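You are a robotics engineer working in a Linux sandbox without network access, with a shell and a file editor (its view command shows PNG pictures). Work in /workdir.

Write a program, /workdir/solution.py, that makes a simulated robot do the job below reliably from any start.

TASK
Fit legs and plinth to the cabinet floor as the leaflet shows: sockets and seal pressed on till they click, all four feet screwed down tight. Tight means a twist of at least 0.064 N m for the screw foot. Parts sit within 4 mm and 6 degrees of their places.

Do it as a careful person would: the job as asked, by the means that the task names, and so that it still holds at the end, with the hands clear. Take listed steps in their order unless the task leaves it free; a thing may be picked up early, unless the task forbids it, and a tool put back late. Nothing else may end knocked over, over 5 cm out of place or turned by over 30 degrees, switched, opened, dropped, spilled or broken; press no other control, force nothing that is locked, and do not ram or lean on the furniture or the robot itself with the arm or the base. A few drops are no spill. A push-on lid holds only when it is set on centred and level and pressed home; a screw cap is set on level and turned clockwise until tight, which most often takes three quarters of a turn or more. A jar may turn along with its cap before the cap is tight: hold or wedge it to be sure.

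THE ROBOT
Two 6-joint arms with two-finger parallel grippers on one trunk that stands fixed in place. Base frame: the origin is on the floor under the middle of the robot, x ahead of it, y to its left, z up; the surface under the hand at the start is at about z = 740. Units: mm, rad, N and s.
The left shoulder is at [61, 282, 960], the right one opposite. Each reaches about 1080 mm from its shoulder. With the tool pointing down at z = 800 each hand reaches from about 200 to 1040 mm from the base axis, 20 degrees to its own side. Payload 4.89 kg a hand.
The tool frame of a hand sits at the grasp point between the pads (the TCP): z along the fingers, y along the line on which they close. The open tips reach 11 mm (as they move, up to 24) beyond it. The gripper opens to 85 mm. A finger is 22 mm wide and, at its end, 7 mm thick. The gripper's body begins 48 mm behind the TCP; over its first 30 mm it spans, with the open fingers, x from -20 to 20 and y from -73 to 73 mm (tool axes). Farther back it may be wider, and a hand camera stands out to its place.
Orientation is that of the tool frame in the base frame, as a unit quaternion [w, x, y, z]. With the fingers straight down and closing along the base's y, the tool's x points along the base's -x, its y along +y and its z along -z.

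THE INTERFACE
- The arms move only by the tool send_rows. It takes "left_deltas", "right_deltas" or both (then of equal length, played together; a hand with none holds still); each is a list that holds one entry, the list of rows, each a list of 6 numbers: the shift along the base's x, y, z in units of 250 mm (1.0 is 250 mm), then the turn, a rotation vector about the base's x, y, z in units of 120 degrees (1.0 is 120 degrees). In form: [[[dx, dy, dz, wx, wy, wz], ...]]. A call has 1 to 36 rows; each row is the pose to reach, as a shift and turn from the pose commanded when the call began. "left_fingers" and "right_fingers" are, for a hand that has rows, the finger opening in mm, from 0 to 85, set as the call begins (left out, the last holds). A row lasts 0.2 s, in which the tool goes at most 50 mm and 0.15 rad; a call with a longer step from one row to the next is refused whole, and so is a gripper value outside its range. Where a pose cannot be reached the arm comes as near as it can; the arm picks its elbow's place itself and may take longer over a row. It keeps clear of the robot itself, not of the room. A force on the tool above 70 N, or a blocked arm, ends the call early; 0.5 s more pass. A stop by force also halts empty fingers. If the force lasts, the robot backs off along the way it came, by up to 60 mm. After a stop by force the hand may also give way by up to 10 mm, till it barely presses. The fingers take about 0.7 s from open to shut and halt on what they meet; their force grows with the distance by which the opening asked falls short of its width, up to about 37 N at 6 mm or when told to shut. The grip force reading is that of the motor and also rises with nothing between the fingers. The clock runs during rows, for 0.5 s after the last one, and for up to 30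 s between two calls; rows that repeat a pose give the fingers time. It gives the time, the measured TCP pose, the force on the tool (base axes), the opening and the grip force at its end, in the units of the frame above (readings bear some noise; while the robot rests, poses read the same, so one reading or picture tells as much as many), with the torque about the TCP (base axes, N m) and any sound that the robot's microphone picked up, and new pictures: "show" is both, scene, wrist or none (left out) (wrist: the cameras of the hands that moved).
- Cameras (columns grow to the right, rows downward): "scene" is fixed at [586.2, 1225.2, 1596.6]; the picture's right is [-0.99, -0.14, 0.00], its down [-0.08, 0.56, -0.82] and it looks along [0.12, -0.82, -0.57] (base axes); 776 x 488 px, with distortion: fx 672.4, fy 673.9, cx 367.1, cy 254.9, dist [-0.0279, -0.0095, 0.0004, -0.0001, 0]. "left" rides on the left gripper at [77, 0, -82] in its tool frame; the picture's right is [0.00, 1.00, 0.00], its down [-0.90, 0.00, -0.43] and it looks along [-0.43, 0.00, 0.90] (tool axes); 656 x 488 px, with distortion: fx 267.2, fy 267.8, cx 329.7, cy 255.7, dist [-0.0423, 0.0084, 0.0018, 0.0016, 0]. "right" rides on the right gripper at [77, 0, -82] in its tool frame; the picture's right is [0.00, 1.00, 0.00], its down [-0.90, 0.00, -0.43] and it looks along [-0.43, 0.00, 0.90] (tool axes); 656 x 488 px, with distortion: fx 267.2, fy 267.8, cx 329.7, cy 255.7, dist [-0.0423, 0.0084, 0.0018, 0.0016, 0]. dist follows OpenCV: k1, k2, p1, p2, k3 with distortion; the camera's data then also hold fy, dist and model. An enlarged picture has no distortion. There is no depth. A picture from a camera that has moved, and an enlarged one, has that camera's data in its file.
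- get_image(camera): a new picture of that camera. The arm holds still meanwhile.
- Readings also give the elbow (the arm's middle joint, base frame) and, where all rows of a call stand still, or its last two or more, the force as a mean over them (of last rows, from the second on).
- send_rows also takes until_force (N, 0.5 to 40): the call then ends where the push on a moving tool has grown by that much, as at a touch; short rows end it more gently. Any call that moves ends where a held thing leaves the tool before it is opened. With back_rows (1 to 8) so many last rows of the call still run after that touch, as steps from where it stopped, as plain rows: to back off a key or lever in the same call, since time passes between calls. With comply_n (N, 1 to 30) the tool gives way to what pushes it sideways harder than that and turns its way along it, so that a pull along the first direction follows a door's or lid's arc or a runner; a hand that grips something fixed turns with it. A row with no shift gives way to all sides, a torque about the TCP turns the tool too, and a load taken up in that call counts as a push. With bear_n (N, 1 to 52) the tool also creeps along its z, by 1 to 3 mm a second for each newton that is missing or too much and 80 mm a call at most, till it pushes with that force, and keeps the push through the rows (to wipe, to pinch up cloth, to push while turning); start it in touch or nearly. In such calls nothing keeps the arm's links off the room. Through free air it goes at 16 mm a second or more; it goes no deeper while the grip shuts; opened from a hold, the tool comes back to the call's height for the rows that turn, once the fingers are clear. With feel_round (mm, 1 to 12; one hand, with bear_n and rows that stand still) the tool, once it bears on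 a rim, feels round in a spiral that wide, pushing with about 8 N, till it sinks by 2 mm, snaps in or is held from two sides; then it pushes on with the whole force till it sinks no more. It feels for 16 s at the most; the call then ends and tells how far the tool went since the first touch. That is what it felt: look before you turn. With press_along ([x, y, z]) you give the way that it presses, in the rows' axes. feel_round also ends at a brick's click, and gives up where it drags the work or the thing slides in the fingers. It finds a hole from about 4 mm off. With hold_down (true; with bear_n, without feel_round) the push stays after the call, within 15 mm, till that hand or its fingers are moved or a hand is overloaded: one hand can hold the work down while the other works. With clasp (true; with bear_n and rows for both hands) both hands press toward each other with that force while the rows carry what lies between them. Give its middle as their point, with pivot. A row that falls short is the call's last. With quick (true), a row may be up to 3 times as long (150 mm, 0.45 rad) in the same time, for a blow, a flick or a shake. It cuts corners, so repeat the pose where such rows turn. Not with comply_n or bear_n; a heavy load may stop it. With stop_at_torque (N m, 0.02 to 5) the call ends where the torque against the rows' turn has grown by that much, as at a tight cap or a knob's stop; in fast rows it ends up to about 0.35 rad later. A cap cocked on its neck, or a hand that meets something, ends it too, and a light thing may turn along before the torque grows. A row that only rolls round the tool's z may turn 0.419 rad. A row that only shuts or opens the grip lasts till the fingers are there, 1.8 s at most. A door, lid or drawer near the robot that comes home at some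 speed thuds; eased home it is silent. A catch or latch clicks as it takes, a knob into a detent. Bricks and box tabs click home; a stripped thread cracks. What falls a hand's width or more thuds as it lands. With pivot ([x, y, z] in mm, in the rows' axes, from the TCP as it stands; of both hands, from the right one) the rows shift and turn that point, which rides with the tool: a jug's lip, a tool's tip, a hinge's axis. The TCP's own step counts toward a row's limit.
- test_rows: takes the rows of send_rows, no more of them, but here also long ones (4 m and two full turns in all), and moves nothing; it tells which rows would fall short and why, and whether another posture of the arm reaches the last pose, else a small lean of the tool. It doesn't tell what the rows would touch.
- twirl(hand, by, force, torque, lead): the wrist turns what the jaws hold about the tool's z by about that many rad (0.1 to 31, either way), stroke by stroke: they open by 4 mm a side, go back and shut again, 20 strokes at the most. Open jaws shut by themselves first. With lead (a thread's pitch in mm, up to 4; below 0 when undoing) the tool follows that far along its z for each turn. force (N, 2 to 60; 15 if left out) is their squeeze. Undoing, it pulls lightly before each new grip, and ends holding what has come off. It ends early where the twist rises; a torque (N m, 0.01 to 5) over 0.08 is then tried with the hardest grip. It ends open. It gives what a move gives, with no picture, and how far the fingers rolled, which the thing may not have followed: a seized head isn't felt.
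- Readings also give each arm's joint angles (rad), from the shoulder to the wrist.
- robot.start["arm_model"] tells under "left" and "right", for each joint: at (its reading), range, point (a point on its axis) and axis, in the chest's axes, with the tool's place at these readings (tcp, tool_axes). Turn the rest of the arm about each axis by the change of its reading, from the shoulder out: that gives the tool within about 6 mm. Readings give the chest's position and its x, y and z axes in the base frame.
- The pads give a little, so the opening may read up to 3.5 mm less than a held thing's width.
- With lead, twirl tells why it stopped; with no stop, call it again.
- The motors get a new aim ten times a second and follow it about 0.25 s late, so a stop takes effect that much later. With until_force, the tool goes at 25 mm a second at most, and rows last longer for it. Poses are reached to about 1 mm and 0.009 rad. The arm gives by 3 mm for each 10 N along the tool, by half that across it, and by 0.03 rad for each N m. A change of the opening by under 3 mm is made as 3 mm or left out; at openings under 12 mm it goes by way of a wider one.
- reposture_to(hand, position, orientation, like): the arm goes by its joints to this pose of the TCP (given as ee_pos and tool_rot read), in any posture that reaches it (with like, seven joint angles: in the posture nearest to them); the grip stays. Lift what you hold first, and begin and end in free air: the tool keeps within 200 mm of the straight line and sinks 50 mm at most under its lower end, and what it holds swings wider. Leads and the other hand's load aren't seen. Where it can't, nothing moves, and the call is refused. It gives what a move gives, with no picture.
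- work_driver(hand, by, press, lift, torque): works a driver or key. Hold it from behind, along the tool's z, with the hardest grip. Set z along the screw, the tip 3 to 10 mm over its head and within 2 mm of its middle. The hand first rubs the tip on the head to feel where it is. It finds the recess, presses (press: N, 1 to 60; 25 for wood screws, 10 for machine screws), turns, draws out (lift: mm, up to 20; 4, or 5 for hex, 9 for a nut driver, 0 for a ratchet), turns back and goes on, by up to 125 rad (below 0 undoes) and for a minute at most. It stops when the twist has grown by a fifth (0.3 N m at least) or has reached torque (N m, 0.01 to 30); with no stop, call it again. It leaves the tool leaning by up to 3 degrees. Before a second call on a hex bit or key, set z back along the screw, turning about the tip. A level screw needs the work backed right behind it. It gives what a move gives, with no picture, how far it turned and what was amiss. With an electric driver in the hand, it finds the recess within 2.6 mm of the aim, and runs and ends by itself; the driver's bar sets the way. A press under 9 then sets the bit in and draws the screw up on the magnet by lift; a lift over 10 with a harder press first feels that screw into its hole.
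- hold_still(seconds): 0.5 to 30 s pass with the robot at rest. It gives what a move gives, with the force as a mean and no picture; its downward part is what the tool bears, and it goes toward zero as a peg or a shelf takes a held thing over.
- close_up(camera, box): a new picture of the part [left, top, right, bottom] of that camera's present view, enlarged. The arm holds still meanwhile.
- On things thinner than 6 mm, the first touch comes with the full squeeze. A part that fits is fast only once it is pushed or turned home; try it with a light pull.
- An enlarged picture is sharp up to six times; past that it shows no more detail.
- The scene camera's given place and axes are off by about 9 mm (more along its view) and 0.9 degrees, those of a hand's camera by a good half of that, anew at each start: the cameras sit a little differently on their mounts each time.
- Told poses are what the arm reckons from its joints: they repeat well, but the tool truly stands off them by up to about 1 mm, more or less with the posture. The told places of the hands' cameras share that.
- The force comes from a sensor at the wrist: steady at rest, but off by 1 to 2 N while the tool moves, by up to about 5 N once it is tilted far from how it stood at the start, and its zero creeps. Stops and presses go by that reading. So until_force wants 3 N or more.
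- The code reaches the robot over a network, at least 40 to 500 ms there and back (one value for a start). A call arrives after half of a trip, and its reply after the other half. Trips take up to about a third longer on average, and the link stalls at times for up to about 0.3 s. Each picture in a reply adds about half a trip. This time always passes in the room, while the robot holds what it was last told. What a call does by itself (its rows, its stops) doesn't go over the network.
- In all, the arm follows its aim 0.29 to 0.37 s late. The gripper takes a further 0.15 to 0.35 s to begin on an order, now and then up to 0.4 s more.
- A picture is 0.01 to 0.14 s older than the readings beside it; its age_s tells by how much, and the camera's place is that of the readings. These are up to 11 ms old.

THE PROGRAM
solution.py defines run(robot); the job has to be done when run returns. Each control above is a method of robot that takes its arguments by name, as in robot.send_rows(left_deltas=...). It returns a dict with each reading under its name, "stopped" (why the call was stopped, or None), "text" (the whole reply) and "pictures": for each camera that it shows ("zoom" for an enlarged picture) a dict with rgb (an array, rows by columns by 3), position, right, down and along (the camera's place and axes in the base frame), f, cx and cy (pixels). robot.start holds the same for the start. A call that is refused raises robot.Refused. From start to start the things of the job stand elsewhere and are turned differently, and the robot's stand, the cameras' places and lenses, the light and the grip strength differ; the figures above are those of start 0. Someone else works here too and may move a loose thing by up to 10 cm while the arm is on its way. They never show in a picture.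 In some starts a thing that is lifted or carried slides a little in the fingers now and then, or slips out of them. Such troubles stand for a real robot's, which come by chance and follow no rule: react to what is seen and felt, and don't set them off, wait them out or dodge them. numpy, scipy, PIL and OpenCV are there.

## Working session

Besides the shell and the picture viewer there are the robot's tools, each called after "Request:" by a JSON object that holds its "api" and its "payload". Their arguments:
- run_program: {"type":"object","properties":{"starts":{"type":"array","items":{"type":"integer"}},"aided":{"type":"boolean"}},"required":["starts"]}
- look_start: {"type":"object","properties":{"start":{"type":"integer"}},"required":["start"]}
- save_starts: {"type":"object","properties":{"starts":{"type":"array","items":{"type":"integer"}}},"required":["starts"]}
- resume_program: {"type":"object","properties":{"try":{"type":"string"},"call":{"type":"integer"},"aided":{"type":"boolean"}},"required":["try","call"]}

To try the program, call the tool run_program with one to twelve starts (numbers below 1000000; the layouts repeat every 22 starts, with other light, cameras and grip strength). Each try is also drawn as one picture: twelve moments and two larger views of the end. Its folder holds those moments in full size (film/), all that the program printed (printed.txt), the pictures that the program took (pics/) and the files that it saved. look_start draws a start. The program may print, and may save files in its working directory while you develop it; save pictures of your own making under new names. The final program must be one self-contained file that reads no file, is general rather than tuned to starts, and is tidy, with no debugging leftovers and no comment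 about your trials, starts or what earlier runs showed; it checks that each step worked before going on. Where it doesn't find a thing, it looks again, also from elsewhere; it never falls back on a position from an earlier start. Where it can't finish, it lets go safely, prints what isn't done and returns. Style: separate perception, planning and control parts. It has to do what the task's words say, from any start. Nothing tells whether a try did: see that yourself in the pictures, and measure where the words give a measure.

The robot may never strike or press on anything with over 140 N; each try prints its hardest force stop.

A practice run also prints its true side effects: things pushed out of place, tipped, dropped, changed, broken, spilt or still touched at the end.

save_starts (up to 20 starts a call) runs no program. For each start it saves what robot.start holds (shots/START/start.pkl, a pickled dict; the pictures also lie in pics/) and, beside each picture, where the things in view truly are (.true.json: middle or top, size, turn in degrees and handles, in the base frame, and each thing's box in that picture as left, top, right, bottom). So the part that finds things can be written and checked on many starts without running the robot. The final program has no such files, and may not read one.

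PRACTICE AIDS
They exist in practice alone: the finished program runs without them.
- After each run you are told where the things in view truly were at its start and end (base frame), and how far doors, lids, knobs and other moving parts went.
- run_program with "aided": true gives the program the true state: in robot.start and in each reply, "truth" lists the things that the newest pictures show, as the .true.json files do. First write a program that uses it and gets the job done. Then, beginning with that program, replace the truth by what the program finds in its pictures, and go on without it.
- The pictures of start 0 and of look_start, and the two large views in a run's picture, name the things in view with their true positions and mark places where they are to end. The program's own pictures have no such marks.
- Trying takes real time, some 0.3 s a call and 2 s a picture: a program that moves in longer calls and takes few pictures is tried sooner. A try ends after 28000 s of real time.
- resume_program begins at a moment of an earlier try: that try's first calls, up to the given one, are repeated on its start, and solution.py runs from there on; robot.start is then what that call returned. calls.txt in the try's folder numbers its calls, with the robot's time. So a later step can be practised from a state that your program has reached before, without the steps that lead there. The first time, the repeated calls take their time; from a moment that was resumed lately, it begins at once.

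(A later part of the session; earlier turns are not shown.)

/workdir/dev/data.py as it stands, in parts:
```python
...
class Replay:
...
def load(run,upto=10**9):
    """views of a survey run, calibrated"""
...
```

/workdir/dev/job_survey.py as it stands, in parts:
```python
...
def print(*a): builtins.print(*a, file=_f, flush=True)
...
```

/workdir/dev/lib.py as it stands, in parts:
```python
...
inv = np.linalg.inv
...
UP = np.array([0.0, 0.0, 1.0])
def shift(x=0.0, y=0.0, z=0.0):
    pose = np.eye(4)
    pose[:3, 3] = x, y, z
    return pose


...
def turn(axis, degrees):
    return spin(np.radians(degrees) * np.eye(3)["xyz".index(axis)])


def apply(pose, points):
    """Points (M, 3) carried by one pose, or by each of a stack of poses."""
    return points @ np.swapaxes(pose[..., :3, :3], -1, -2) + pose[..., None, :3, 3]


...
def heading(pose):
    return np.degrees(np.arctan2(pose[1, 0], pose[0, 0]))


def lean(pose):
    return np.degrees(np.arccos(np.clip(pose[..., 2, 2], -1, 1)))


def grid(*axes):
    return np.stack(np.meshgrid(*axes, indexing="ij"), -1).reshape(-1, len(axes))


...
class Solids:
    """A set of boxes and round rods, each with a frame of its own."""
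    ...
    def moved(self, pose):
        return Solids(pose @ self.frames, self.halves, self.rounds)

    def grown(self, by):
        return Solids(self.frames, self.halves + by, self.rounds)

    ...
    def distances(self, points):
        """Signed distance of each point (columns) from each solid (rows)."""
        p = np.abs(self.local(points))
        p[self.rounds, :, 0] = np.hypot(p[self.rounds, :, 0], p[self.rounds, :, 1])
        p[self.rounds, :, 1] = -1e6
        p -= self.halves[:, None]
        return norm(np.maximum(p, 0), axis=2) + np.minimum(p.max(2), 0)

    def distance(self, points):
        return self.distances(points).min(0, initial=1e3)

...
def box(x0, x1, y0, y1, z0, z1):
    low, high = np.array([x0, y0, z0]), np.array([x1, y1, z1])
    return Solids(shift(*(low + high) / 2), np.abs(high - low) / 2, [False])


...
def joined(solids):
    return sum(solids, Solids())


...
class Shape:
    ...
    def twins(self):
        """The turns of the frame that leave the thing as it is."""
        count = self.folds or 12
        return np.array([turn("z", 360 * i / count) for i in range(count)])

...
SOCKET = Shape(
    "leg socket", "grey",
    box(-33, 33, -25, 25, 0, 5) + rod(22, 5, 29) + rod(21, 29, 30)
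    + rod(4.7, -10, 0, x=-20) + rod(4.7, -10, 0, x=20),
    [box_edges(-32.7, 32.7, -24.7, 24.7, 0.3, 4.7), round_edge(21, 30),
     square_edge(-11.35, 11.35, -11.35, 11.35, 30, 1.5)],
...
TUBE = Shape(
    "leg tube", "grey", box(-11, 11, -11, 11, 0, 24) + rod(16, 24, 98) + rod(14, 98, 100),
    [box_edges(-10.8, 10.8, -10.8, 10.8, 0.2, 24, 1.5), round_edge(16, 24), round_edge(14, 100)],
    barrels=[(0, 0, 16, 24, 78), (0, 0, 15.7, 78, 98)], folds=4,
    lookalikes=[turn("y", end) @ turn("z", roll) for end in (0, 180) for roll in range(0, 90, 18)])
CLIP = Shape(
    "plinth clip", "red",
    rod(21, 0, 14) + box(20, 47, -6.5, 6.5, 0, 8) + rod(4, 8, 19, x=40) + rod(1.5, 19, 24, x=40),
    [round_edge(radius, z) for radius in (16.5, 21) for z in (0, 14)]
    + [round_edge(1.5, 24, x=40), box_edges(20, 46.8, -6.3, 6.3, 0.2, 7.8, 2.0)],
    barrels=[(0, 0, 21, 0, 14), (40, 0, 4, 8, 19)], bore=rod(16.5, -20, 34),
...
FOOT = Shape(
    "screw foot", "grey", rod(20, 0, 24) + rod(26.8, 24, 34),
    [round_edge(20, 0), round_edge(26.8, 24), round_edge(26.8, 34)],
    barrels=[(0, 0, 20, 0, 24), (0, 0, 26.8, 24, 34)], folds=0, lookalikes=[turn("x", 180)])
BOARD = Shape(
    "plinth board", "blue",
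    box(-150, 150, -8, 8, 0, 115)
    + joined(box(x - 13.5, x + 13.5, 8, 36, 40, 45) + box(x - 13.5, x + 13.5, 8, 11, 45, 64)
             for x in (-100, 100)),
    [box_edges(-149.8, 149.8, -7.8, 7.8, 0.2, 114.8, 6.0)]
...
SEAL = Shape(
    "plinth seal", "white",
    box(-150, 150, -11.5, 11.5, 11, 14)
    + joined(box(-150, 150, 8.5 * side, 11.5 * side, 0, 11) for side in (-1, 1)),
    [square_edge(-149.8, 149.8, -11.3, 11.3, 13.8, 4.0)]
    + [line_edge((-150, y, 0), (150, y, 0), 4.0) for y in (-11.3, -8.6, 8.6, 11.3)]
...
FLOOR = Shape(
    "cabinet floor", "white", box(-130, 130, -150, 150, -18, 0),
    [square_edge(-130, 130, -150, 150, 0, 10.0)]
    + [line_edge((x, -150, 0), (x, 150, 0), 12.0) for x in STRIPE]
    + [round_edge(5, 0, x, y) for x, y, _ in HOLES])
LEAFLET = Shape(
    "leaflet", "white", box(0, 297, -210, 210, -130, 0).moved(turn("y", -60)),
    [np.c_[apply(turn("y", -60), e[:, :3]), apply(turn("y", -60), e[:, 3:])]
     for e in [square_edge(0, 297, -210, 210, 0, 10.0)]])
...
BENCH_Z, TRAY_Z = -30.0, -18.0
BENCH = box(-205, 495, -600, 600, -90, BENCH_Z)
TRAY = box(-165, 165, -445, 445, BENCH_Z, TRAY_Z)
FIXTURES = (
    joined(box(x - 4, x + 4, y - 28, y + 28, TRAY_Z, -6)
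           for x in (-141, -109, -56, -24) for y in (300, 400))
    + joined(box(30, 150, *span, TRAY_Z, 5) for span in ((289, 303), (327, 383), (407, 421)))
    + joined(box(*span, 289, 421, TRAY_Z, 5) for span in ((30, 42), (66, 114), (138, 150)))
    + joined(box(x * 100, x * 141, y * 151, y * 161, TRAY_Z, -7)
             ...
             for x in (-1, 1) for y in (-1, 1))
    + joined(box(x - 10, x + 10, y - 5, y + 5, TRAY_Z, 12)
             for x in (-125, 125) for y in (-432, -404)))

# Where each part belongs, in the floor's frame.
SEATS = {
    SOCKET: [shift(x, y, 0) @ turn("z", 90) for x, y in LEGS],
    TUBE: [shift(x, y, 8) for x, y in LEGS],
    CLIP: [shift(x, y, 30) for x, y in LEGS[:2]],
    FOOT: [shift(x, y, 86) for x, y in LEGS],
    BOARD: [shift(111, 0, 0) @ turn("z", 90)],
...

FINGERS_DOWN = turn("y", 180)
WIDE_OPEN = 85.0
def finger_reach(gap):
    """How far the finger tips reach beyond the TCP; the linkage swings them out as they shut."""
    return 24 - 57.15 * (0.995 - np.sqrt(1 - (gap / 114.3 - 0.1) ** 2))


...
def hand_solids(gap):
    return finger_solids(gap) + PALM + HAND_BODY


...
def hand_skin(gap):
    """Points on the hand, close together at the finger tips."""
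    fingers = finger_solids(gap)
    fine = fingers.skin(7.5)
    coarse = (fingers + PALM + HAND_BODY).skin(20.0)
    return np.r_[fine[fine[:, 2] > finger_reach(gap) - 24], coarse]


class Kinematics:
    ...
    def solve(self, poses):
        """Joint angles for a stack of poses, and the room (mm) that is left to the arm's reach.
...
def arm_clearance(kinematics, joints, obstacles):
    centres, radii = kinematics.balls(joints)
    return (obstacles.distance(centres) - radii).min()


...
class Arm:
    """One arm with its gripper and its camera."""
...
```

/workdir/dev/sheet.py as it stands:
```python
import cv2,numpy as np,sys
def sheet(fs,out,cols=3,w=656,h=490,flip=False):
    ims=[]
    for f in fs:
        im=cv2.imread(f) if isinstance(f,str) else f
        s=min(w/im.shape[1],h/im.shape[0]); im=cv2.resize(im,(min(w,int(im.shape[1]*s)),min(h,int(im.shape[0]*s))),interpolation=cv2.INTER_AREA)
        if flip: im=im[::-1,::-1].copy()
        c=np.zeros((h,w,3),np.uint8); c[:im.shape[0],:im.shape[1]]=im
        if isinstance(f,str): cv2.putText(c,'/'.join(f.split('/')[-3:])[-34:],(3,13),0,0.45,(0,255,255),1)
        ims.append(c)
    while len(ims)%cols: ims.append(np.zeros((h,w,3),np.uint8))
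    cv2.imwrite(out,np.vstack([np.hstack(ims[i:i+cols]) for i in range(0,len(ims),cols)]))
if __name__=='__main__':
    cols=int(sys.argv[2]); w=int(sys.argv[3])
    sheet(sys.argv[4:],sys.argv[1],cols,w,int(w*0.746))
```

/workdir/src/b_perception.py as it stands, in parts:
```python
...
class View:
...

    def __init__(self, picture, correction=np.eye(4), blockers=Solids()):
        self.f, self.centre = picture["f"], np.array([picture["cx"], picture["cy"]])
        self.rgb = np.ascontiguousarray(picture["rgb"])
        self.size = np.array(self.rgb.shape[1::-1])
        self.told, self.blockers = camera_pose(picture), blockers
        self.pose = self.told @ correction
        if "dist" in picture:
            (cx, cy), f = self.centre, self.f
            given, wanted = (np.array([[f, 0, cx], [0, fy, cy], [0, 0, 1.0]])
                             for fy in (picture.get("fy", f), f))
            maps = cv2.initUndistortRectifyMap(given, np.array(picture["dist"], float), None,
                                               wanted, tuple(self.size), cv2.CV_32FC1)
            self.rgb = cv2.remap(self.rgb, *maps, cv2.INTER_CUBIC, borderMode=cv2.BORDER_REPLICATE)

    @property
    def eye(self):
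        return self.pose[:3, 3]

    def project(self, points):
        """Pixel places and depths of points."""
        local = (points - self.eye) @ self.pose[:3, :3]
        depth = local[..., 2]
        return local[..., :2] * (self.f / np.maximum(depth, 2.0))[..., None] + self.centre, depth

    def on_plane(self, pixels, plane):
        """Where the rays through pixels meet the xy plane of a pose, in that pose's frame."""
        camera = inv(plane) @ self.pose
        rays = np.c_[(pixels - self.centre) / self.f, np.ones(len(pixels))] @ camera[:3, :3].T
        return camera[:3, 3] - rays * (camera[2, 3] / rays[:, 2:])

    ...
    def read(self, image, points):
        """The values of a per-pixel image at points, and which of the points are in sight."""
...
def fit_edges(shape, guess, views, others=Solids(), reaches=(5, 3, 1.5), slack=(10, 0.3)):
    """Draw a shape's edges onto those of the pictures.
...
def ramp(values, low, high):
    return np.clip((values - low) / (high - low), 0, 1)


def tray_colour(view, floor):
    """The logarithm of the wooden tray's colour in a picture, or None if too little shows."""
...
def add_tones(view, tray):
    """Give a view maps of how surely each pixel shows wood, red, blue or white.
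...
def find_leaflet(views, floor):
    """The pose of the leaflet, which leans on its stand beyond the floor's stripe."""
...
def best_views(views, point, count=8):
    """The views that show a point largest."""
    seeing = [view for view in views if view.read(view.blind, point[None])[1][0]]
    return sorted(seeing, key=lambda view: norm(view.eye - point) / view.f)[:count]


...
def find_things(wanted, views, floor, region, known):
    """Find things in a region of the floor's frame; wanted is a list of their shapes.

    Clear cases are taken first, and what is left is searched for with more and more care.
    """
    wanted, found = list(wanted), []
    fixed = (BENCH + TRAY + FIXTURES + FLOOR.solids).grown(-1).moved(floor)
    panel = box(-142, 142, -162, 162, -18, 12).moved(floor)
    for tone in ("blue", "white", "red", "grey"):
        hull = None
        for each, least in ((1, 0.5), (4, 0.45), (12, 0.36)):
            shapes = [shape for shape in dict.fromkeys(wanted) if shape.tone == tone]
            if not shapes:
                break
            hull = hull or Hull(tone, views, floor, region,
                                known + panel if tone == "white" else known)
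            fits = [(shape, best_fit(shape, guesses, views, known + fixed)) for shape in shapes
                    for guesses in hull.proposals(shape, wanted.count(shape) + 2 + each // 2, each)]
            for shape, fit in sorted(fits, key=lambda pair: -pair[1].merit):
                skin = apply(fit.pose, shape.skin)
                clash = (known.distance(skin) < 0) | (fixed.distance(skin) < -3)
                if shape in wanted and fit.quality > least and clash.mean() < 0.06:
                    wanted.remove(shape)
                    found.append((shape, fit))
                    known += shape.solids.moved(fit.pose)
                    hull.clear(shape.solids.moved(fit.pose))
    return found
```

```bash
cd /workdir && cat >> src/b_perception.py <<'EOF'


@dataclass(eq=False)
class Thing:
    """A part of the kit; seat is the number of the seat that it has been fitted to."""
    shape: Shape
    pose: np.ndarray
    seat: int = None

    @property
    def centre(self):
        return self.shape.centre(self.pose)

    @property
    def solids(self):
        return self.shape.solids.moved(self.pose)


class Scene:
    """Where things are believed to be."""

    REGION = (-215, -600, -30), (330, 600, 130)

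    def __init__(self, floor):
        self.floor = Thing(FLOOR, floor)
        self.leaflet = None
        self.things = []

    def loose(self, shape=None):
        return [thing for thing in self.things
                if thing.seat is None and shape in (None, thing.shape)]

    def fitted(self, shape, seat):
        if shape is FLOOR:
            return self.floor
        return next((thing for thing in self.things
                     if thing.shape is shape and thing.seat == seat), None)

    def missing(self):
        """The shapes of the parts whose place is not known."""
        return [shape for shape, seats in SEATS.items()
                for _ in seats[sum(thing.shape is shape for thing in self.things):]]

    def seat(self, shape, number):
        return self.floor.pose @ SEATS[shape][number]

    def furniture(self):
        solids = (BENCH + TRAY + FIXTURES + FLOOR.solids).moved(self.floor.pose)
        return solids + self.leaflet.solids if self.leaflet else solids

    def obstacles(self, but=None):
        return self.furniture() + joined(thing.solids for thing in self.things if thing is not but)

    def unexplored(self):
        """The room that must be kept clear of while some things have not been found."""
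        room = box(-205, 495, -600, 600, -90, 120)
        if not self.leaflet:
            room += box(200, 495, -600, 600, -90, 240)
        return room.moved(self.floor.pose)

    def refit(self, thing, views, slack, reaches=(3, 1.5, 1)):
        """Fit a thing anew, near to where it is believed to be."""
        others = self.obstacles(thing).near(thing.centre, thing.shape.radius + 150).grown(-1)
        return fit_edges(thing.shape, thing.pose, views, others, reaches, slack)

    def gone(self, views):
        """The loose things that the views should show in their places, but do not."""
        fits = [(thing, self.refit(thing, best_views(views, thing.centre), (1.5, 0.03), (3, 1.5)))
                for thing in self.loose()]
        log("   watch", " ".join(f"{t.shape.name[-4:]}{f.quality * 100:.0f}/{f.samples}" for t, f in fits if f.samples > 20))  # DEV
        return [thing for thing, fit in fits if fit.samples > 60 and fit.quality < 0.27]

    def discover(self, views):
        """Bring the scene up to date with pictures taken from many sides."""
        floor = self.floor.pose
        trays = [tray_colour(view, floor) for view in views]
        views = [view for view, tray in zip(views, trays) if tray is not None]
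        for view, tray in zip(views, (tray for tray in trays if tray is not None)):
            add_tones(view, tray)
        if not self.leaflet:
            pose = find_leaflet(views, floor)
            self.leaflet = None if pose is None else Thing(LEAFLET, pose)
        gone = self.gone(views)
        self.things = [thing for thing in self.things if thing not in gone]
        known = joined(thing.solids for thing in [self.leaflet, *self.things] if thing)
        self.things += find_things(self.missing(), views, floor, self.REGION, known)
EOF
python3 - <<'EOF'
p='/workdir/src/b_perception.py'; s=open(p).read()
s=s.replace("found.append((shape, fit))","found.append(Thing(shape, fit.pose))\n                    log('  found', shape.name, shape.centre(fit.pose).round(1), f'lean {lean(fit.pose):.0f} q {fit.quality:.2f}')  # DEV")
s=s.replace("""                if shape in wanted and fit.quality > least and clash.mean() < 0.06:
""","""                rests = (known + fixed).distance(skin).min() < 6
                if shape in wanted and fit.quality > least and clash.mean() < 0.06 and rests:
""")
s=s.replace("""    def __init__(self, picture, correction=np.eye(4), blockers=Solids()):
        self.f, self.centre""","""    def __init__(self, picture, correction=np.eye(4), blockers=Solids()):
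        self.f, self.centre""")
s=s.replace("""    @property
    def eye(self):
        return self.pose[:3, 3]
""","""    @property
    def eye(self):
        return self.pose[:3, 3]

    def correct(self, correction):
        self.pose = self.told @ correction
        self.__dict__.pop("blind", None)
""")
open(p,'w').write(s)
p='/workdir/src/a_geometry.py'; s=open(p).read()
s=s.replace("""    lookalikes=[turn("y", end) @ turn("z", roll) for end in (0, 180) for roll in range(0, 90, 18)])""",
"""    lookalikes=[turn("y", end) @ turn("z", roll) for end in (0, 180) for roll in range(0, 90, 18)]
    + [shift(z=-20), shift(z=20)])""")
s=s.replace("""    + joined(box(x - 10, x + 10, y - 5, y + 5, TRAY_Z, 12)
             for x in (-125, 125) for y in (-432, -404)))""","""    + joined(box(x - 10, x + 10, y - 5, y + 5, TRAY_Z, 12)
             for x in (-125, 125) for y in (-432, -404))
    + joined(box(x - 10, x + 10, -361, -349, TRAY_Z, 0) for x in (-100, 100)))""")
s=s.replace("""FINGERS_DOWN = turn""","""
@dataclass(frozen=True)
class Joint:
    \"\"\"How a kind of part goes onto its host.\"\"\"
    host: Shape
    entry: float     # height over its seat at which it meets the host
    marks: float     # how far around that place the host's edges serve as marks
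    push: float      # N
    releases: tuple  # heights over its seat at which it may be let go
    slant: float     # degrees of slant of the hand that begin to matter
    snaps: bool = False


JOINTS = {
    SOCKET: Joint(FLOOR, 10, 30, 49, (0,), 20, snaps=True),
    TUBE: Joint(SOCKET, 22, 25, 10, (0,), 35),
    CLIP: Joint(TUBE, 78, 22, 8, (0, 7, 14), 30),
    FOOT: Joint(TUBE, 22, 22, 6, (9,), 25),
    BOARD: Joint(FLOOR, 14, 170, 8, (0,), 50),
    SEAL: Joint(BOARD, 11, 152, 49, (0,), 40, snaps=True),
}

FINGERS_DOWN = turn""")
open(p,'w').write(s)

p='/workdir/src/c_planning.py'; s=open(p).read()
s+='''

APPROACH = 55.0  # how far a hand comes in along its fingers, and goes away
LIFT = 45.0      # how far a thing is lifted straight up
OPENING = 18.0   # how much wider than a thing the fingers open
REGRASP = 5.0    # the cost of setting a thing down and taking it anew

# Where the fingers may pinch: the point, the directions about z in which they may close, the
# width there, how far the tips may go beyond the point (best first), and a cost.
ALL_ROUND = range(0, 360, 15)
GRIP_SITES = {
    SOCKET: [((0, 0, 18), ALL_ROUND, 44, (11, 6), 0.0), ((0, 0, 22), ALL_ROUND, 44, (6,), 0.5),
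             ((0, 0, 2.5), (0, 180), 50, (12, 6), 2.0), ((0, 0, 2.5), (90, 270), 66, (12, 6), 2.0)],
    TUBE: [((0, 0, 64), ALL_ROUND, 32, (18, 12, 7), 0.0), ((0, 0, 84), ALL_ROUND, 32, (12,), 1.5),
           ((0, 0, 42), ALL_ROUND, 32, (10,), 1.5)],
    CLIP: [((0, 0, 7), ALL_ROUND, 42, (5.3, 2.4), 0.0)],
    FOOT: [((0, 0, 29), ALL_ROUND, 54, (14, 7), 0.0), ((0, 0, 12), ALL_ROUND, 40, (9,), 1.0)],
    BOARD: [((x, 0, 95), (0, 180), 16, (18,), (x / 30) ** 2) for x in range(-80, 81, 20)],
    SEAL: [((x, 0, 7), (0, 180), 23, (9, 5.3, 2.4), (x / 30) ** 2) for x in range(-80, 81, 20)],
}
TILTS = [0, 180] + [side * tilt for side in (-1, 1)
                    for tilt in (*range(10, 61, 10), *range(75, 180, 15))]


@dataclass
class Grasps:
    """The ways to hold a shape: tool poses in its frame, the widths gripped and their costs."""
    poses: np.ndarray
    widths: np.ndarray
    costs: np.ndarray


def opening_for(width):
    return min(width + OPENING, WIDE_OPEN)


@functools.lru_cache(maxsize=None)
def grasps_of(shape):
    found = []
    for point, directions, width, depths, cost in GRIP_SITES[shape]:
        skin = np.r_[hand_skin(width + 3), hand_skin(opening_for(width))]
        for tilt, (rank, depth) in itertools.product(TILTS, enumerate(depths)):
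            # A shallow grip of a slanted hand takes the thing near the pads' leading corners.
            aside = 6 * np.sign(round(np.sin(np.radians(2 * tilt)), 2)) * (depth < 6.5)
            slanted = (turn("y", tilt) @ FINGERS_DOWN
                       @ shift(aside, 0, depth - finger_reach(width)))
            for direction in directions:
                pose = shift(*point) @ turn("z", direction) @ slanted
                if (shape.solids.distance(apply(pose, skin)).min() > 1
                        and hand_solids(width + 3).distance(apply(inv(pose), shape.skin)).min() > 1):
                    found.append((pose, width, cost + 0.5 * rank))
    return Grasps(*map(np.array, zip(*found)))


class Station:
    """A pose of a thing, with what it costs each arm to hold it there by each of its grasps."""

    def __init__(self, arms, shape, pose, obstacles, rise=LIFT, extra=0.0, seat=None):
        self.arms, self.pose, self.rise, self.seat = arms, pose, rise, seat
        self.obstacles, self.near = obstacles, obstacles.near(shape.centre(pose), 330)
        self.grasps = grasps_of(shape)
        self.tools = pose @ self.grasps.poses
        self.costs = np.full((len(arms), len(self.tools)), np.inf)
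        down = self.tools[:, 2, 2] < 0.1
        tools = self.tools[down]
        stops = np.array([tools, shift(z=rise) @ tools, tools @ shift(z=-APPROACH)])
        for costs, arm in zip(self.costs, arms):
            joints, room = arm.kinematics.solve(stops)
            costs[down] = (np.where(room.min(0) > 1, 2 * ramp(room.min(0), 16, 1), np.inf)
                           + ((180 - lean(tools)) / 60) ** 2 + (joints[0, :, 5] / 3) ** 2)
        self.costs += extra
        self.crowding = functools.lru_cache(maxsize=None)(self.crowding)

    def crowding(self, grasp):
        """What it costs that the hand comes near other things; infinite if it meets them."""
        tool, width = self.tools[grasp], self.grasps.widths[grasp]
        wide, shut = hand_skin(opening_for(width)), hand_skin(width)
        stops = [(tool, shut), (tool, wide)] + [
            stop for share in (0.3, 0.65, 1.0) for stop in
            ((tool @ shift(z=-APPROACH * share), wide), (shift(z=self.rise * share) @ tool, shut))]
        gaps = np.full(len(self.near.halves), np.inf)
        for pose, skin in stops:
            gaps = np.minimum(gaps, self.near.distances(apply(pose, skin)).min(1))
            if gaps.min() < 1:
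                self.costs[:, grasp] = np.inf
                return np.inf
        return ramp(gaps, 7, 1).sum()

    def surcharge(self, number, grasp):
        """The costs of an arm's grasp that take long to work out."""
        cost = self.crowding(grasp)
        if cost < np.inf:
            kinematics = self.arms[number].kinematics
            joints, _ = kinematics.solve(self.tools[grasp])
            if arm_clearance(kinematics, joints, self.obstacles) < 4:
                cost = self.costs[number, grasp] = np.inf
        return cost


@dataclass
class Transfer:
    """One arm takes a thing by one grasp and brings it to a station."""
    thing: Thing
    arm: object
    grasp: np.ndarray
    width: float
    end: Station
    cost: float


def transfer_bounds(start, ends):
    return np.array([end.costs for end in ends]) + start.costs + start.grasps.costs


def best_transfer(thing, start, ends, limit=np.inf):
    """The cheapest transfer from a station to any of the others, if one is under the limit."""
    bounds, best, patience = transfer_bounds(start, ends), None, 80
    for index in np.argsort(bounds, axis=None):
        which, number, grasp = np.unravel_index(index, bounds.shape)
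        cost, patience = bounds[which, number, grasp], patience - (best is not None)
        if cost >= limit or not patience:
            break
        cost += start.surcharge(number, grasp)
        if cost < limit:
            cost += ends[which].surcharge(number, grasp)
        if cost < limit:
            limit = cost
            best = Transfer(thing, start.arms[number], start.grasps.poses[grasp],
                            start.grasps.widths[grasp], ends[which], cost)
    return best


def seat_stations(arms, scene, shape, seat):
    """The stations at which a part may be let go on a seat."""
    joint, grasps, obstacles = JOINTS[shape], grasps_of(shape), scene.obstacles()
    extra = ((180 - lean(grasps.poses)) / joint.slant) ** 2
    if shape is TUBE:
        eye = (grasps.poses @ arms[0].mount)[:, :3, 3]
        extra += 8 * ramp(np.hypot(eye[:, 0], eye[:, 1]) / np.abs(eye[:, 2] - 24), 0.55, 0.3)
    return [Station(arms, shape, scene.seat(shape, seat) @ twin @ shift(z=height), obstacles,
                    joint.entry - height + 15, extra + (height - joint.releases[0]) / 7, seat)
            for twin in shape.twins() for height in joint.releases]


def resting_turns(thing):
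    """The ways in which a thing rests on a level surface."""
    up = thing.pose[2, :3]
    rolls = [turn("z", roll - np.degrees(np.arctan2(up[1], up[0]))) for roll in range(0, 360, 90)]
    others = {SOCKET: [turn("x", 97), turn("x", -97)],
              TUBE: [turn("y", -90) @ roll for roll in rolls],
              FOOT: [turn("y", -74) @ roll for roll in rolls]}
    return [np.eye(4)] + (others.get(thing.shape, []) if lean(thing.pose) > 45 else [])


def resting_places(scene, thing):
    """Poses in which a thing can be set down in the clear: left, right and on the floor."""
    shape, obstacles = thing.shape, scene.obstacles(thing)
    spots = grid(np.arange(-120, 121, 10.0), np.arange(-540, 541, 10.0), [0.0])
    side = np.abs(spots[:, 1])
    spots[:, 2] = np.select([side < 150, side < 445], [0, TRAY_Z], BENCH_Z)
    spots = spots[(np.abs(side - 150) > 50) & (np.abs(side - 445) > 50)]
    places = apply(scene.floor.pose, spots)
    merit = (sum(obstacles.distance(places + UP * height) for height in (40, 80, 120))
             - 0.05 * spots[:, 0] - 0.02 * np.abs(spots[:, 1]))
    corners = np.concatenate(list(shape.solids.corners()))
    for zone in (spots[:, 2] == 0, spots[:, 1] > 150, spots[:, 1] < -150):
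        place = places[zone][merit[zone].argmax()]
        near = obstacles.near(place, shape.radius + 40)
        for rest, yaw in itertools.product(resting_turns(thing), range(0, 360, 30)):
            pose = turn("z", heading(scene.floor.pose) + yaw) @ rest @ shift(*-shape.middle)
            pose = shift(*place - UP * apply(pose, corners)[:, 2].min()) @ pose
            skin = apply(pose, shape.skin)
            under = skin * (1, 1, 0) + UP * (place[2] - 1)
            if near.distance(skin + 10 * UP).min() > 9 and np.mean(near.distance(under) < 0) > 0.85:
                yield pose


def plan_transfer(arms, scene, things, seat):
    """The next transfer toward a seat, for whichever of the things gets there most easily.

    It ends on the seat, or at a resting place from where a better grasp can be had.
    """
    ends = seat_stations(arms, scene, things[0].shape, seat)
    starts = [Station(arms, thing.shape, thing.pose, scene.obstacles(thing)) for thing in things]
    best, limit = None, np.inf
    for thing, start in zip(things, starts):
        best = best_transfer(thing, start, ends, limit) or best
        limit = best.cost if best else limit
    for thing, start in zip(things, starts):
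        if limit < REGRASP + 5:
            break
        obstacles = scene.obstacles(thing)
        rests = [Station(arms, thing.shape, pose, obstacles) for pose in resting_places(scene, thing)]
        detours = [30 + lean(rest.pose) / 5 if lean(rest.pose) < lean(thing.pose) - 30 else np.inf
                   for rest in rests]
        bounds = [transfer_bounds(start, [rest]).min() + REGRASP
                  + min(transfer_bounds(rest, ends).min(), detour)
                  for rest, detour in zip(rests, detours)]
        for k in np.argsort(bounds)[:40]:
            first = bounds[k] < limit and best_transfer(thing, start, [rests[k]], limit - REGRASP)
            if first:
                second = best_transfer(thing, rests[k], ends, limit - REGRASP - first.cost)
                first.cost += REGRASP + (second.cost if second else detours[k])
                if first.cost < limit:
                    best, limit = first, first.cost
    return best
'''
open(p,'w').write(s)
EOF
cat > dev/pre.py <<'EOF'
EOF
cat > dev/build.py <<'EOF'
"""python3 dev/build.py [job file] : dev build with recorder;  python3 dev/build.py final : clean build"""
import sys,glob
parts=sorted(glob.glob('/workdir/src/*.py'))
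extra=sys.argv[1:]
s=''.join(open(p).read() for p in parts)
open('/workdir/dev/lib.py','w').write(s+"\n\nLOG=[True]\ndef log(*a):\n    if LOG[0]: print(*a)\n")
if extra==['final']:
    s=''.join(l for l in s.splitlines(True) if not l.rstrip().endswith('# DEV'))
else:
    s+=''.join(open(p).read() for p in extra)+open('/workdir/dev/rec.py').read()
open('/workdir/solution.py','w').write(s)
compile(s,'solution.py','exec'); print(len(s.splitlines()),'lines')
EOF
rm dev/pre.py; python3 dev/build.py dev/job_survey.py
cat > dev/test_plan.py <<'EOF'
import sys; sys.path.insert(0,'/workdir/dev')
from data import *
lib.LOG[0]=False
def scene_of(run):
    f=run+'/scene.pkl'; names={s.name:s for s in SEATS}
    if not os.path.exists(f):
        views,floor,truth,R=load(run); sc=Scene(floor); sc.discover([v for v in views if not v.zoomed])
        pickle.dump((floor,sc.leaflet.pose,[(t.shape.name,t.pose) for t in sc.things]),open(f,'wb'))
    floor,L,ts=pickle.load(open(f,'rb')); sc=Scene(floor); sc.leaflet=Thing(LEAFLET,L); sc.things=[Thing(names[n],p) for n,p in ts]
    return sc
if __name__=='__main__':
  for run in sys.argv[1:]:
    sc=scene_of(run); R=Replay(run); arms=[Arm(R,s) for s in('left','right')]; out=[]; t0=time.time()
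    for shape,seats in SEATS.items():
        out.append('|')
        for k in range(len(seats)):
            for n in range(4):
                if not sc.loose(shape): out.append('NONE'); break
                tr=plan_transfer(arms,sc,sc.loose(shape),k)
                if tr is None: out.append('FAIL'); t=sc.loose(shape)[0]; t.pose=sc.seat(shape,k); t.seat=k; break
                out.append(f"{tr.arm.side[0]}{180-lean(tr.grasp):.0f}"+(f"x{tr.grasp[0,3]:.0f}" if shape.radius>100 else '')+f":{tr.cost:.0f}"+('' if tr.end.seat is not None else f'>{lean(tr.end.pose):.0f}'))
                tr.thing.pose=tr.end.pose; tr.thing.seat=tr.end.seat
                if tr.end.seat is not None: tr.thing.pose=sc.seat(shape,k); break
    print(run[-7:],sc.floor.pose[:2,3].round(),'%.0fs'%(time.time()-t0),sc.missing(),' '.join(out),flush=True)
EOF
ls -d runs/013_* | xargs -n6 -P2 env OMP_NUM_THREADS=1 python3 dev/test_plan.py
```

```text
1527 lines
start22 [795. -31.] 14s [] | r0:0 l0:0 r0:0 l0:0 | l20:1 l10:0 l60:6 l75:8 | r10:4 r10:8 | r0:0 r10:0 r0:0 r0:0 | r20x-22:1 | r30x4:2
start28 [845. 170.] 28s [] | l0:0 l0:0 l0:0 l10:1 | l10:0 l0:0 l0:0 l0:0 | l10:4 r20:11>0 l0:4 | l10:0 l0:0 l0:0 l10:0 | r30x-23:8>0 l40x4:2 | FAIL
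start23 [795.  69.] 20s [] | l0:0 l0:0 l0:0 l0:0 | r10:0 l0:0 l0:0 l75:9 | l10:4 r40:10>0 l0:4 | r0:0 l0:0 r0:0 r10:0 | r30x-43:4 | l40x27:4
start29 [795.  70.] 12s [] | l0:0 l0:0 l0:0 l0:0 | l10:0 l0:0 l60:6 l120:13>90 l40:5 | l10:4 r60:14>0 l0:3 | r0:0 l0:0 r0:0 r10:0 | r30x-23:3 | l40x27:4
start24 [795. 169.] 14s [] | l0:0 l0:0 l0:0 l0:0 | l0:0 l0:0 l75:9 l105:14>90 l60:6 | l0:3 r50:12>0 l0:3 | l0:0 l0:0 r0:0 l20:1 | r20x-2:6>0 l0x0:0 | l20x1:2
start30 [794.  70.] 20s [] | l0:0 l0:0 l0:0 l0:0 | l10:0 l30:4 l105:13>90 l60:6 l120:14>90 l60:6 | l10:4 r60:14>0 l0:3 | r0:0 l0:0 r0:0 r0:0 | r0x0:6>0 l20x2:1 | r40x27:4
start25 [795.  70.] 28s [] | l0:0 l0:0 l0:0 l20:2 | l10:0 l0:0 l10:0 l105:12>90 l40:5 | l10:4 r30:10>0 l0:3 | r0:0 l0:0 r0:0 r105:8>74 l20:2 | r30x-23:3 | l40x27:4
start31 [846. -30.] 5s [] | r20:2 l0:0 l0:0 l0:0 | l30:1 l20:1 l20:3 l75:8 | r20:4 l10:4 | r10:0 r20:1 r0:0 r0:0 | FAIL | r50x50:7
start35 [795. -30.] 8s [] | r10:1 l0:0 l0:0 l10:1 | r0:0 l0:0 l0:0 l60:6 | r0:3 l20:5 | r0:0 r10:0 r0:0 r0:0 | r20x-22:1 | r30x4:2
start26 [795. -29.] 11s [] | r0:0 l0:0 l0:0 l0:0 | l20:1 l0:0 l0:0 l105:13>90 l50:5 | r0:4 l0:4 | r0:0 r10:0 r0:0 r0:0 | r20x-22:1 | r30x4:2
start27 [795. -29.] 7s [] | r0:0 l0:0 l0:0 l10:1 | l20:3 l40:4 l105:13>90 l50:5 FAIL | r0:4 l0:4 | r0:0 l10:0 r0:0 r0:0 | r20x-22:1 | r30x4:3
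start36 [795.  69.] 26s [] | r0:0 l0:0 l0:0 l30:4 | l10:0 l0:0 l0:0 l50:5 | l10:4 r0:10>0 l0:3 | r0:0 l0:0 l0:0 r90:7>74 l10:1 | r30x-43:4 | l40x27:4
```

```bash
cd /workdir && cat > dev/dbg5.py <<'EOF'
from test_plan import *
def prep(run,upto):
    sc=scene_of(run); R=Replay(run); arms=[Arm(R,s) for s in('left','right')]
    for shape,seats in SEATS.items():
        if shape is upto: break
        for k,t in enumerate(sc.loose(shape)): t.pose=sc.seat(shape,k); t.seat=k
    return sc,arms
def show(name,st):
    for a in(0,1):
        ok=np.flatnonzero(np.isfinite(st.costs[a])); free=[g for g in ok if np.isfinite(st.surcharge(a,g))]
        d={}
        for g in free:
            p=st.grasps.poses[g]; d.setdefault(round(np.degrees(np.arctan2(p[0,2],-p[2,2]))),set()).add(int(round((p@[0,0,8,1])[0]/20)*20))
        print(name,'lr'[a],len(ok),len(free),{k:(min(v),max(v)) for k,v in sorted(d.items())})
for run,sh in(('runs/013_start28',SEAL),('runs/013_start31',BOARD)):
    sc,arms=prep(run,sh); t=sc.loose(sh)[0]
    show('start',Station(arms,sh,t.pose,sc.obstacles(t)))
    for e in seat_stations(arms,sc,sh,0): show('end',e)
    print(len(list(resting_places(sc,t))))
sc,arms=prep('runs/013_start27',TUBE); print([(t.centre.round(),round(lean(t.pose)),t.pose[:3,2].round(1)) for t in sc.loose(TUBE)],sc.leaflet.pose[:3,3])
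for t in sc.loose(TUBE):
    st=Station(arms,TUBE,t.pose,sc.obstacles(t)); ok=np.flatnonzero(np.isfinite(st.costs[0])); print(len(ok),sum(np.isfinite(st.surcharge(0,g)) for g in ok))
EOF
cd dev && sed -i "s#'runs/#'/workdir/runs/#g" dbg5.py && python3 dbg5.py
```

```text
start l 25 0 {}
start r 213 52 {-180: (-80, 80), -165: (-80, 80), -150: (-80, 60), 150: (60, 80), 165: (-40, 80)}
end l 139 130 {-60: (-80, 80), -50: (-80, 80), -40: (-80, 80), -30: (0, 80)}
end r 0 0 {}
end l 139 130 {30: (-80, 0), 40: (-80, 80), 50: (-80, 80), 60: (-80, 80)}
end r 0 0 {}
2
start l 0 0 {}
start r 100 100 {-30: (-80, -60), -20: (-80, 0), -10: (-80, 40), 0: (-80, 80), 10: (-80, 80), 20: (-80, 80), 30: (-80, 80), 40: (-80, 40)}
end l 0 0 {}
end r 4 0 {}
2
[(array([1035.,  310.,  755.]), 90, array([ 1. , -0.1,  0. ])), (array([1019.,  370.,  755.]), 89, array([1. , 0.2, 0. ])), (array([906., 471., 755.]), 89, array([-0.,  1.,  0.])), (array([825., 474., 755.]), 90, array([-0.1,  1. ,  0. ]))] [1033.48   66.45  744.48]
217 0
265 4
641 37
842 57
```

```bash
cd /workdir/dev && cat > dbg6.py <<'EOF'
exec(open('dbg5.py').read().split("for run,sh")[0])
def why(st,a,n=8):
    rows=[]
    for g in np.flatnonzero(np.isfinite(st.costs[a])):
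        tool=st.tools[g]; w=st.grasps.widths[g]; k=st.arms[a].kinematics; j,room=k.solve(tool)
        d=st.near.distances(apply(tool,hand_skin(opening_for(w)))); i,pt=np.unravel_index(d.argmin(),d.shape)
        d2=st.near.distance(apply(tool,hand_skin(w))).min()
        rows.append((min(d.min(),d2,arm_clearance(k,j,st.obstacles)),f"hand {d.min():.0f} {d2:.0f} at {hand_skin(opening_for(w))[pt].round()} vs {st.near.halves[i].round()} arm {arm_clearance(k,j,st.obstacles):.0f} room {room:.0f} z {tool[:3,2].round(2)} y {tool[:3,1].round(2)} tcp {tool[:3,3].round()}"))
    for r in sorted(rows)[::-1][:n]: print(r[1])
sc,arms=prep('/workdir/runs/013_start31',BOARD); why(seat_stations(arms,sc,BOARD,0)[0],1); print(sc.leaflet.pose[:3,3],heading(sc.leaflet.pose))
sc,arms=prep('/workdir/runs/013_start27',TUBE); t=sc.loose(TUBE)[0]; sc.things=[u for u in sc.things if u.shape is not TUBE]
why(Station(arms,TUBE,t.pose,sc.obstacles(t)),0); print(heading(sc.leaflet.pose))
EOF
python3 dbg6.py; cd ..; python3 dev/sheet.py pics/dbg.png 3 600 $(ls runs/013_start27/pics/*_left.png | tail -n 4 | head -n 3)
```

```text
hand -3 -1 at [-14. -50. -34.] vs [27. 27.  5.] arm 98 room 8 z [ 0.    0.64 -0.77] y [ 1. -0.  0.] tcp [957. -94. 869.]
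hand -3 -1 at [-14. -50. -34.] vs [27. 27.  5.] arm 108 room 12 z [ 0.    0.64 -0.77] y [ 1. -0.  0.] tcp [ 957. -114.  869.]
hand -3 -1 at [ 14.  50. -34.] vs [27. 27.  5.] arm 98 room 8 z [ 0.    0.64 -0.77] y [-1.  0.  0.] tcp [957. -94. 869.]
hand -3 -1 at [ 14.  50. -34.] vs [27. 27.  5.] arm 108 room 12 z [ 0.    0.64 -0.77] y [-1.  0.  0.] tcp [ 957. -114.  869.]
[1091.91 -118.06  745.44] -9.405097891877436
hand -4 -2 at [-11. -38.  15.] vs [148. 210.  65.] arm 95 room 69 z [ 0.49 -0.2  -0.85] y [ 0.11  0.98 -0.17] tcp [1021.  313.  766.]
hand -5 -0 at [-11. -38.  15.] vs [148. 210.  65.] arm 100 room 17 z [ 0.25 -0.19 -0.95] y [ 0.11  0.98 -0.17] tcp [1024.  313.  767.]
hand -5 2 at [-11. -38.  15.] vs [148. 210.  65.] arm 90 room 16 z [ 0.27  0.06 -0.96] y [0.11 0.99 0.09] tcp [1024.  310.  767.]
hand -6 -0 at [-11. -38.  15.] vs [148. 210.  65.] arm 94 room 68 z [ 0.51  0.03 -0.86] y [0.11 0.99 0.09] tcp [1020.  310.  766.]
hand -6 -4 at [-11. -38.   8.] vs [148. 210.  65.] arm 90 room 12 z [ 0.3   0.31 -0.9 ] y [0.1  0.93 0.35] tcp [1023.  307.  767.]
hand -6 -4 at [11. 32. 21.] vs [350. 600.  30.] arm 83 room 45 z [ 0.46 -0.41 -0.78] y [ 0.1   0.9  -0.42] tcp [1042.  315.  767.]
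hand -6 -5 at [-11.  32.  21.] vs [350. 600.  30.] arm 76 room 61 z [ 0.53  0.25 -0.81] y [-0.1  -0.93 -0.35] tcp [1020.  307.  765.]
hand -6 -5 at [ 11. -32.  21.] vs [350. 600.  30.] arm 76 room 61 z [ 0.53  0.25 -0.81] y [0.1  0.93 0.35] tcp [1020.  307.  765.]
4.382111652021484
```

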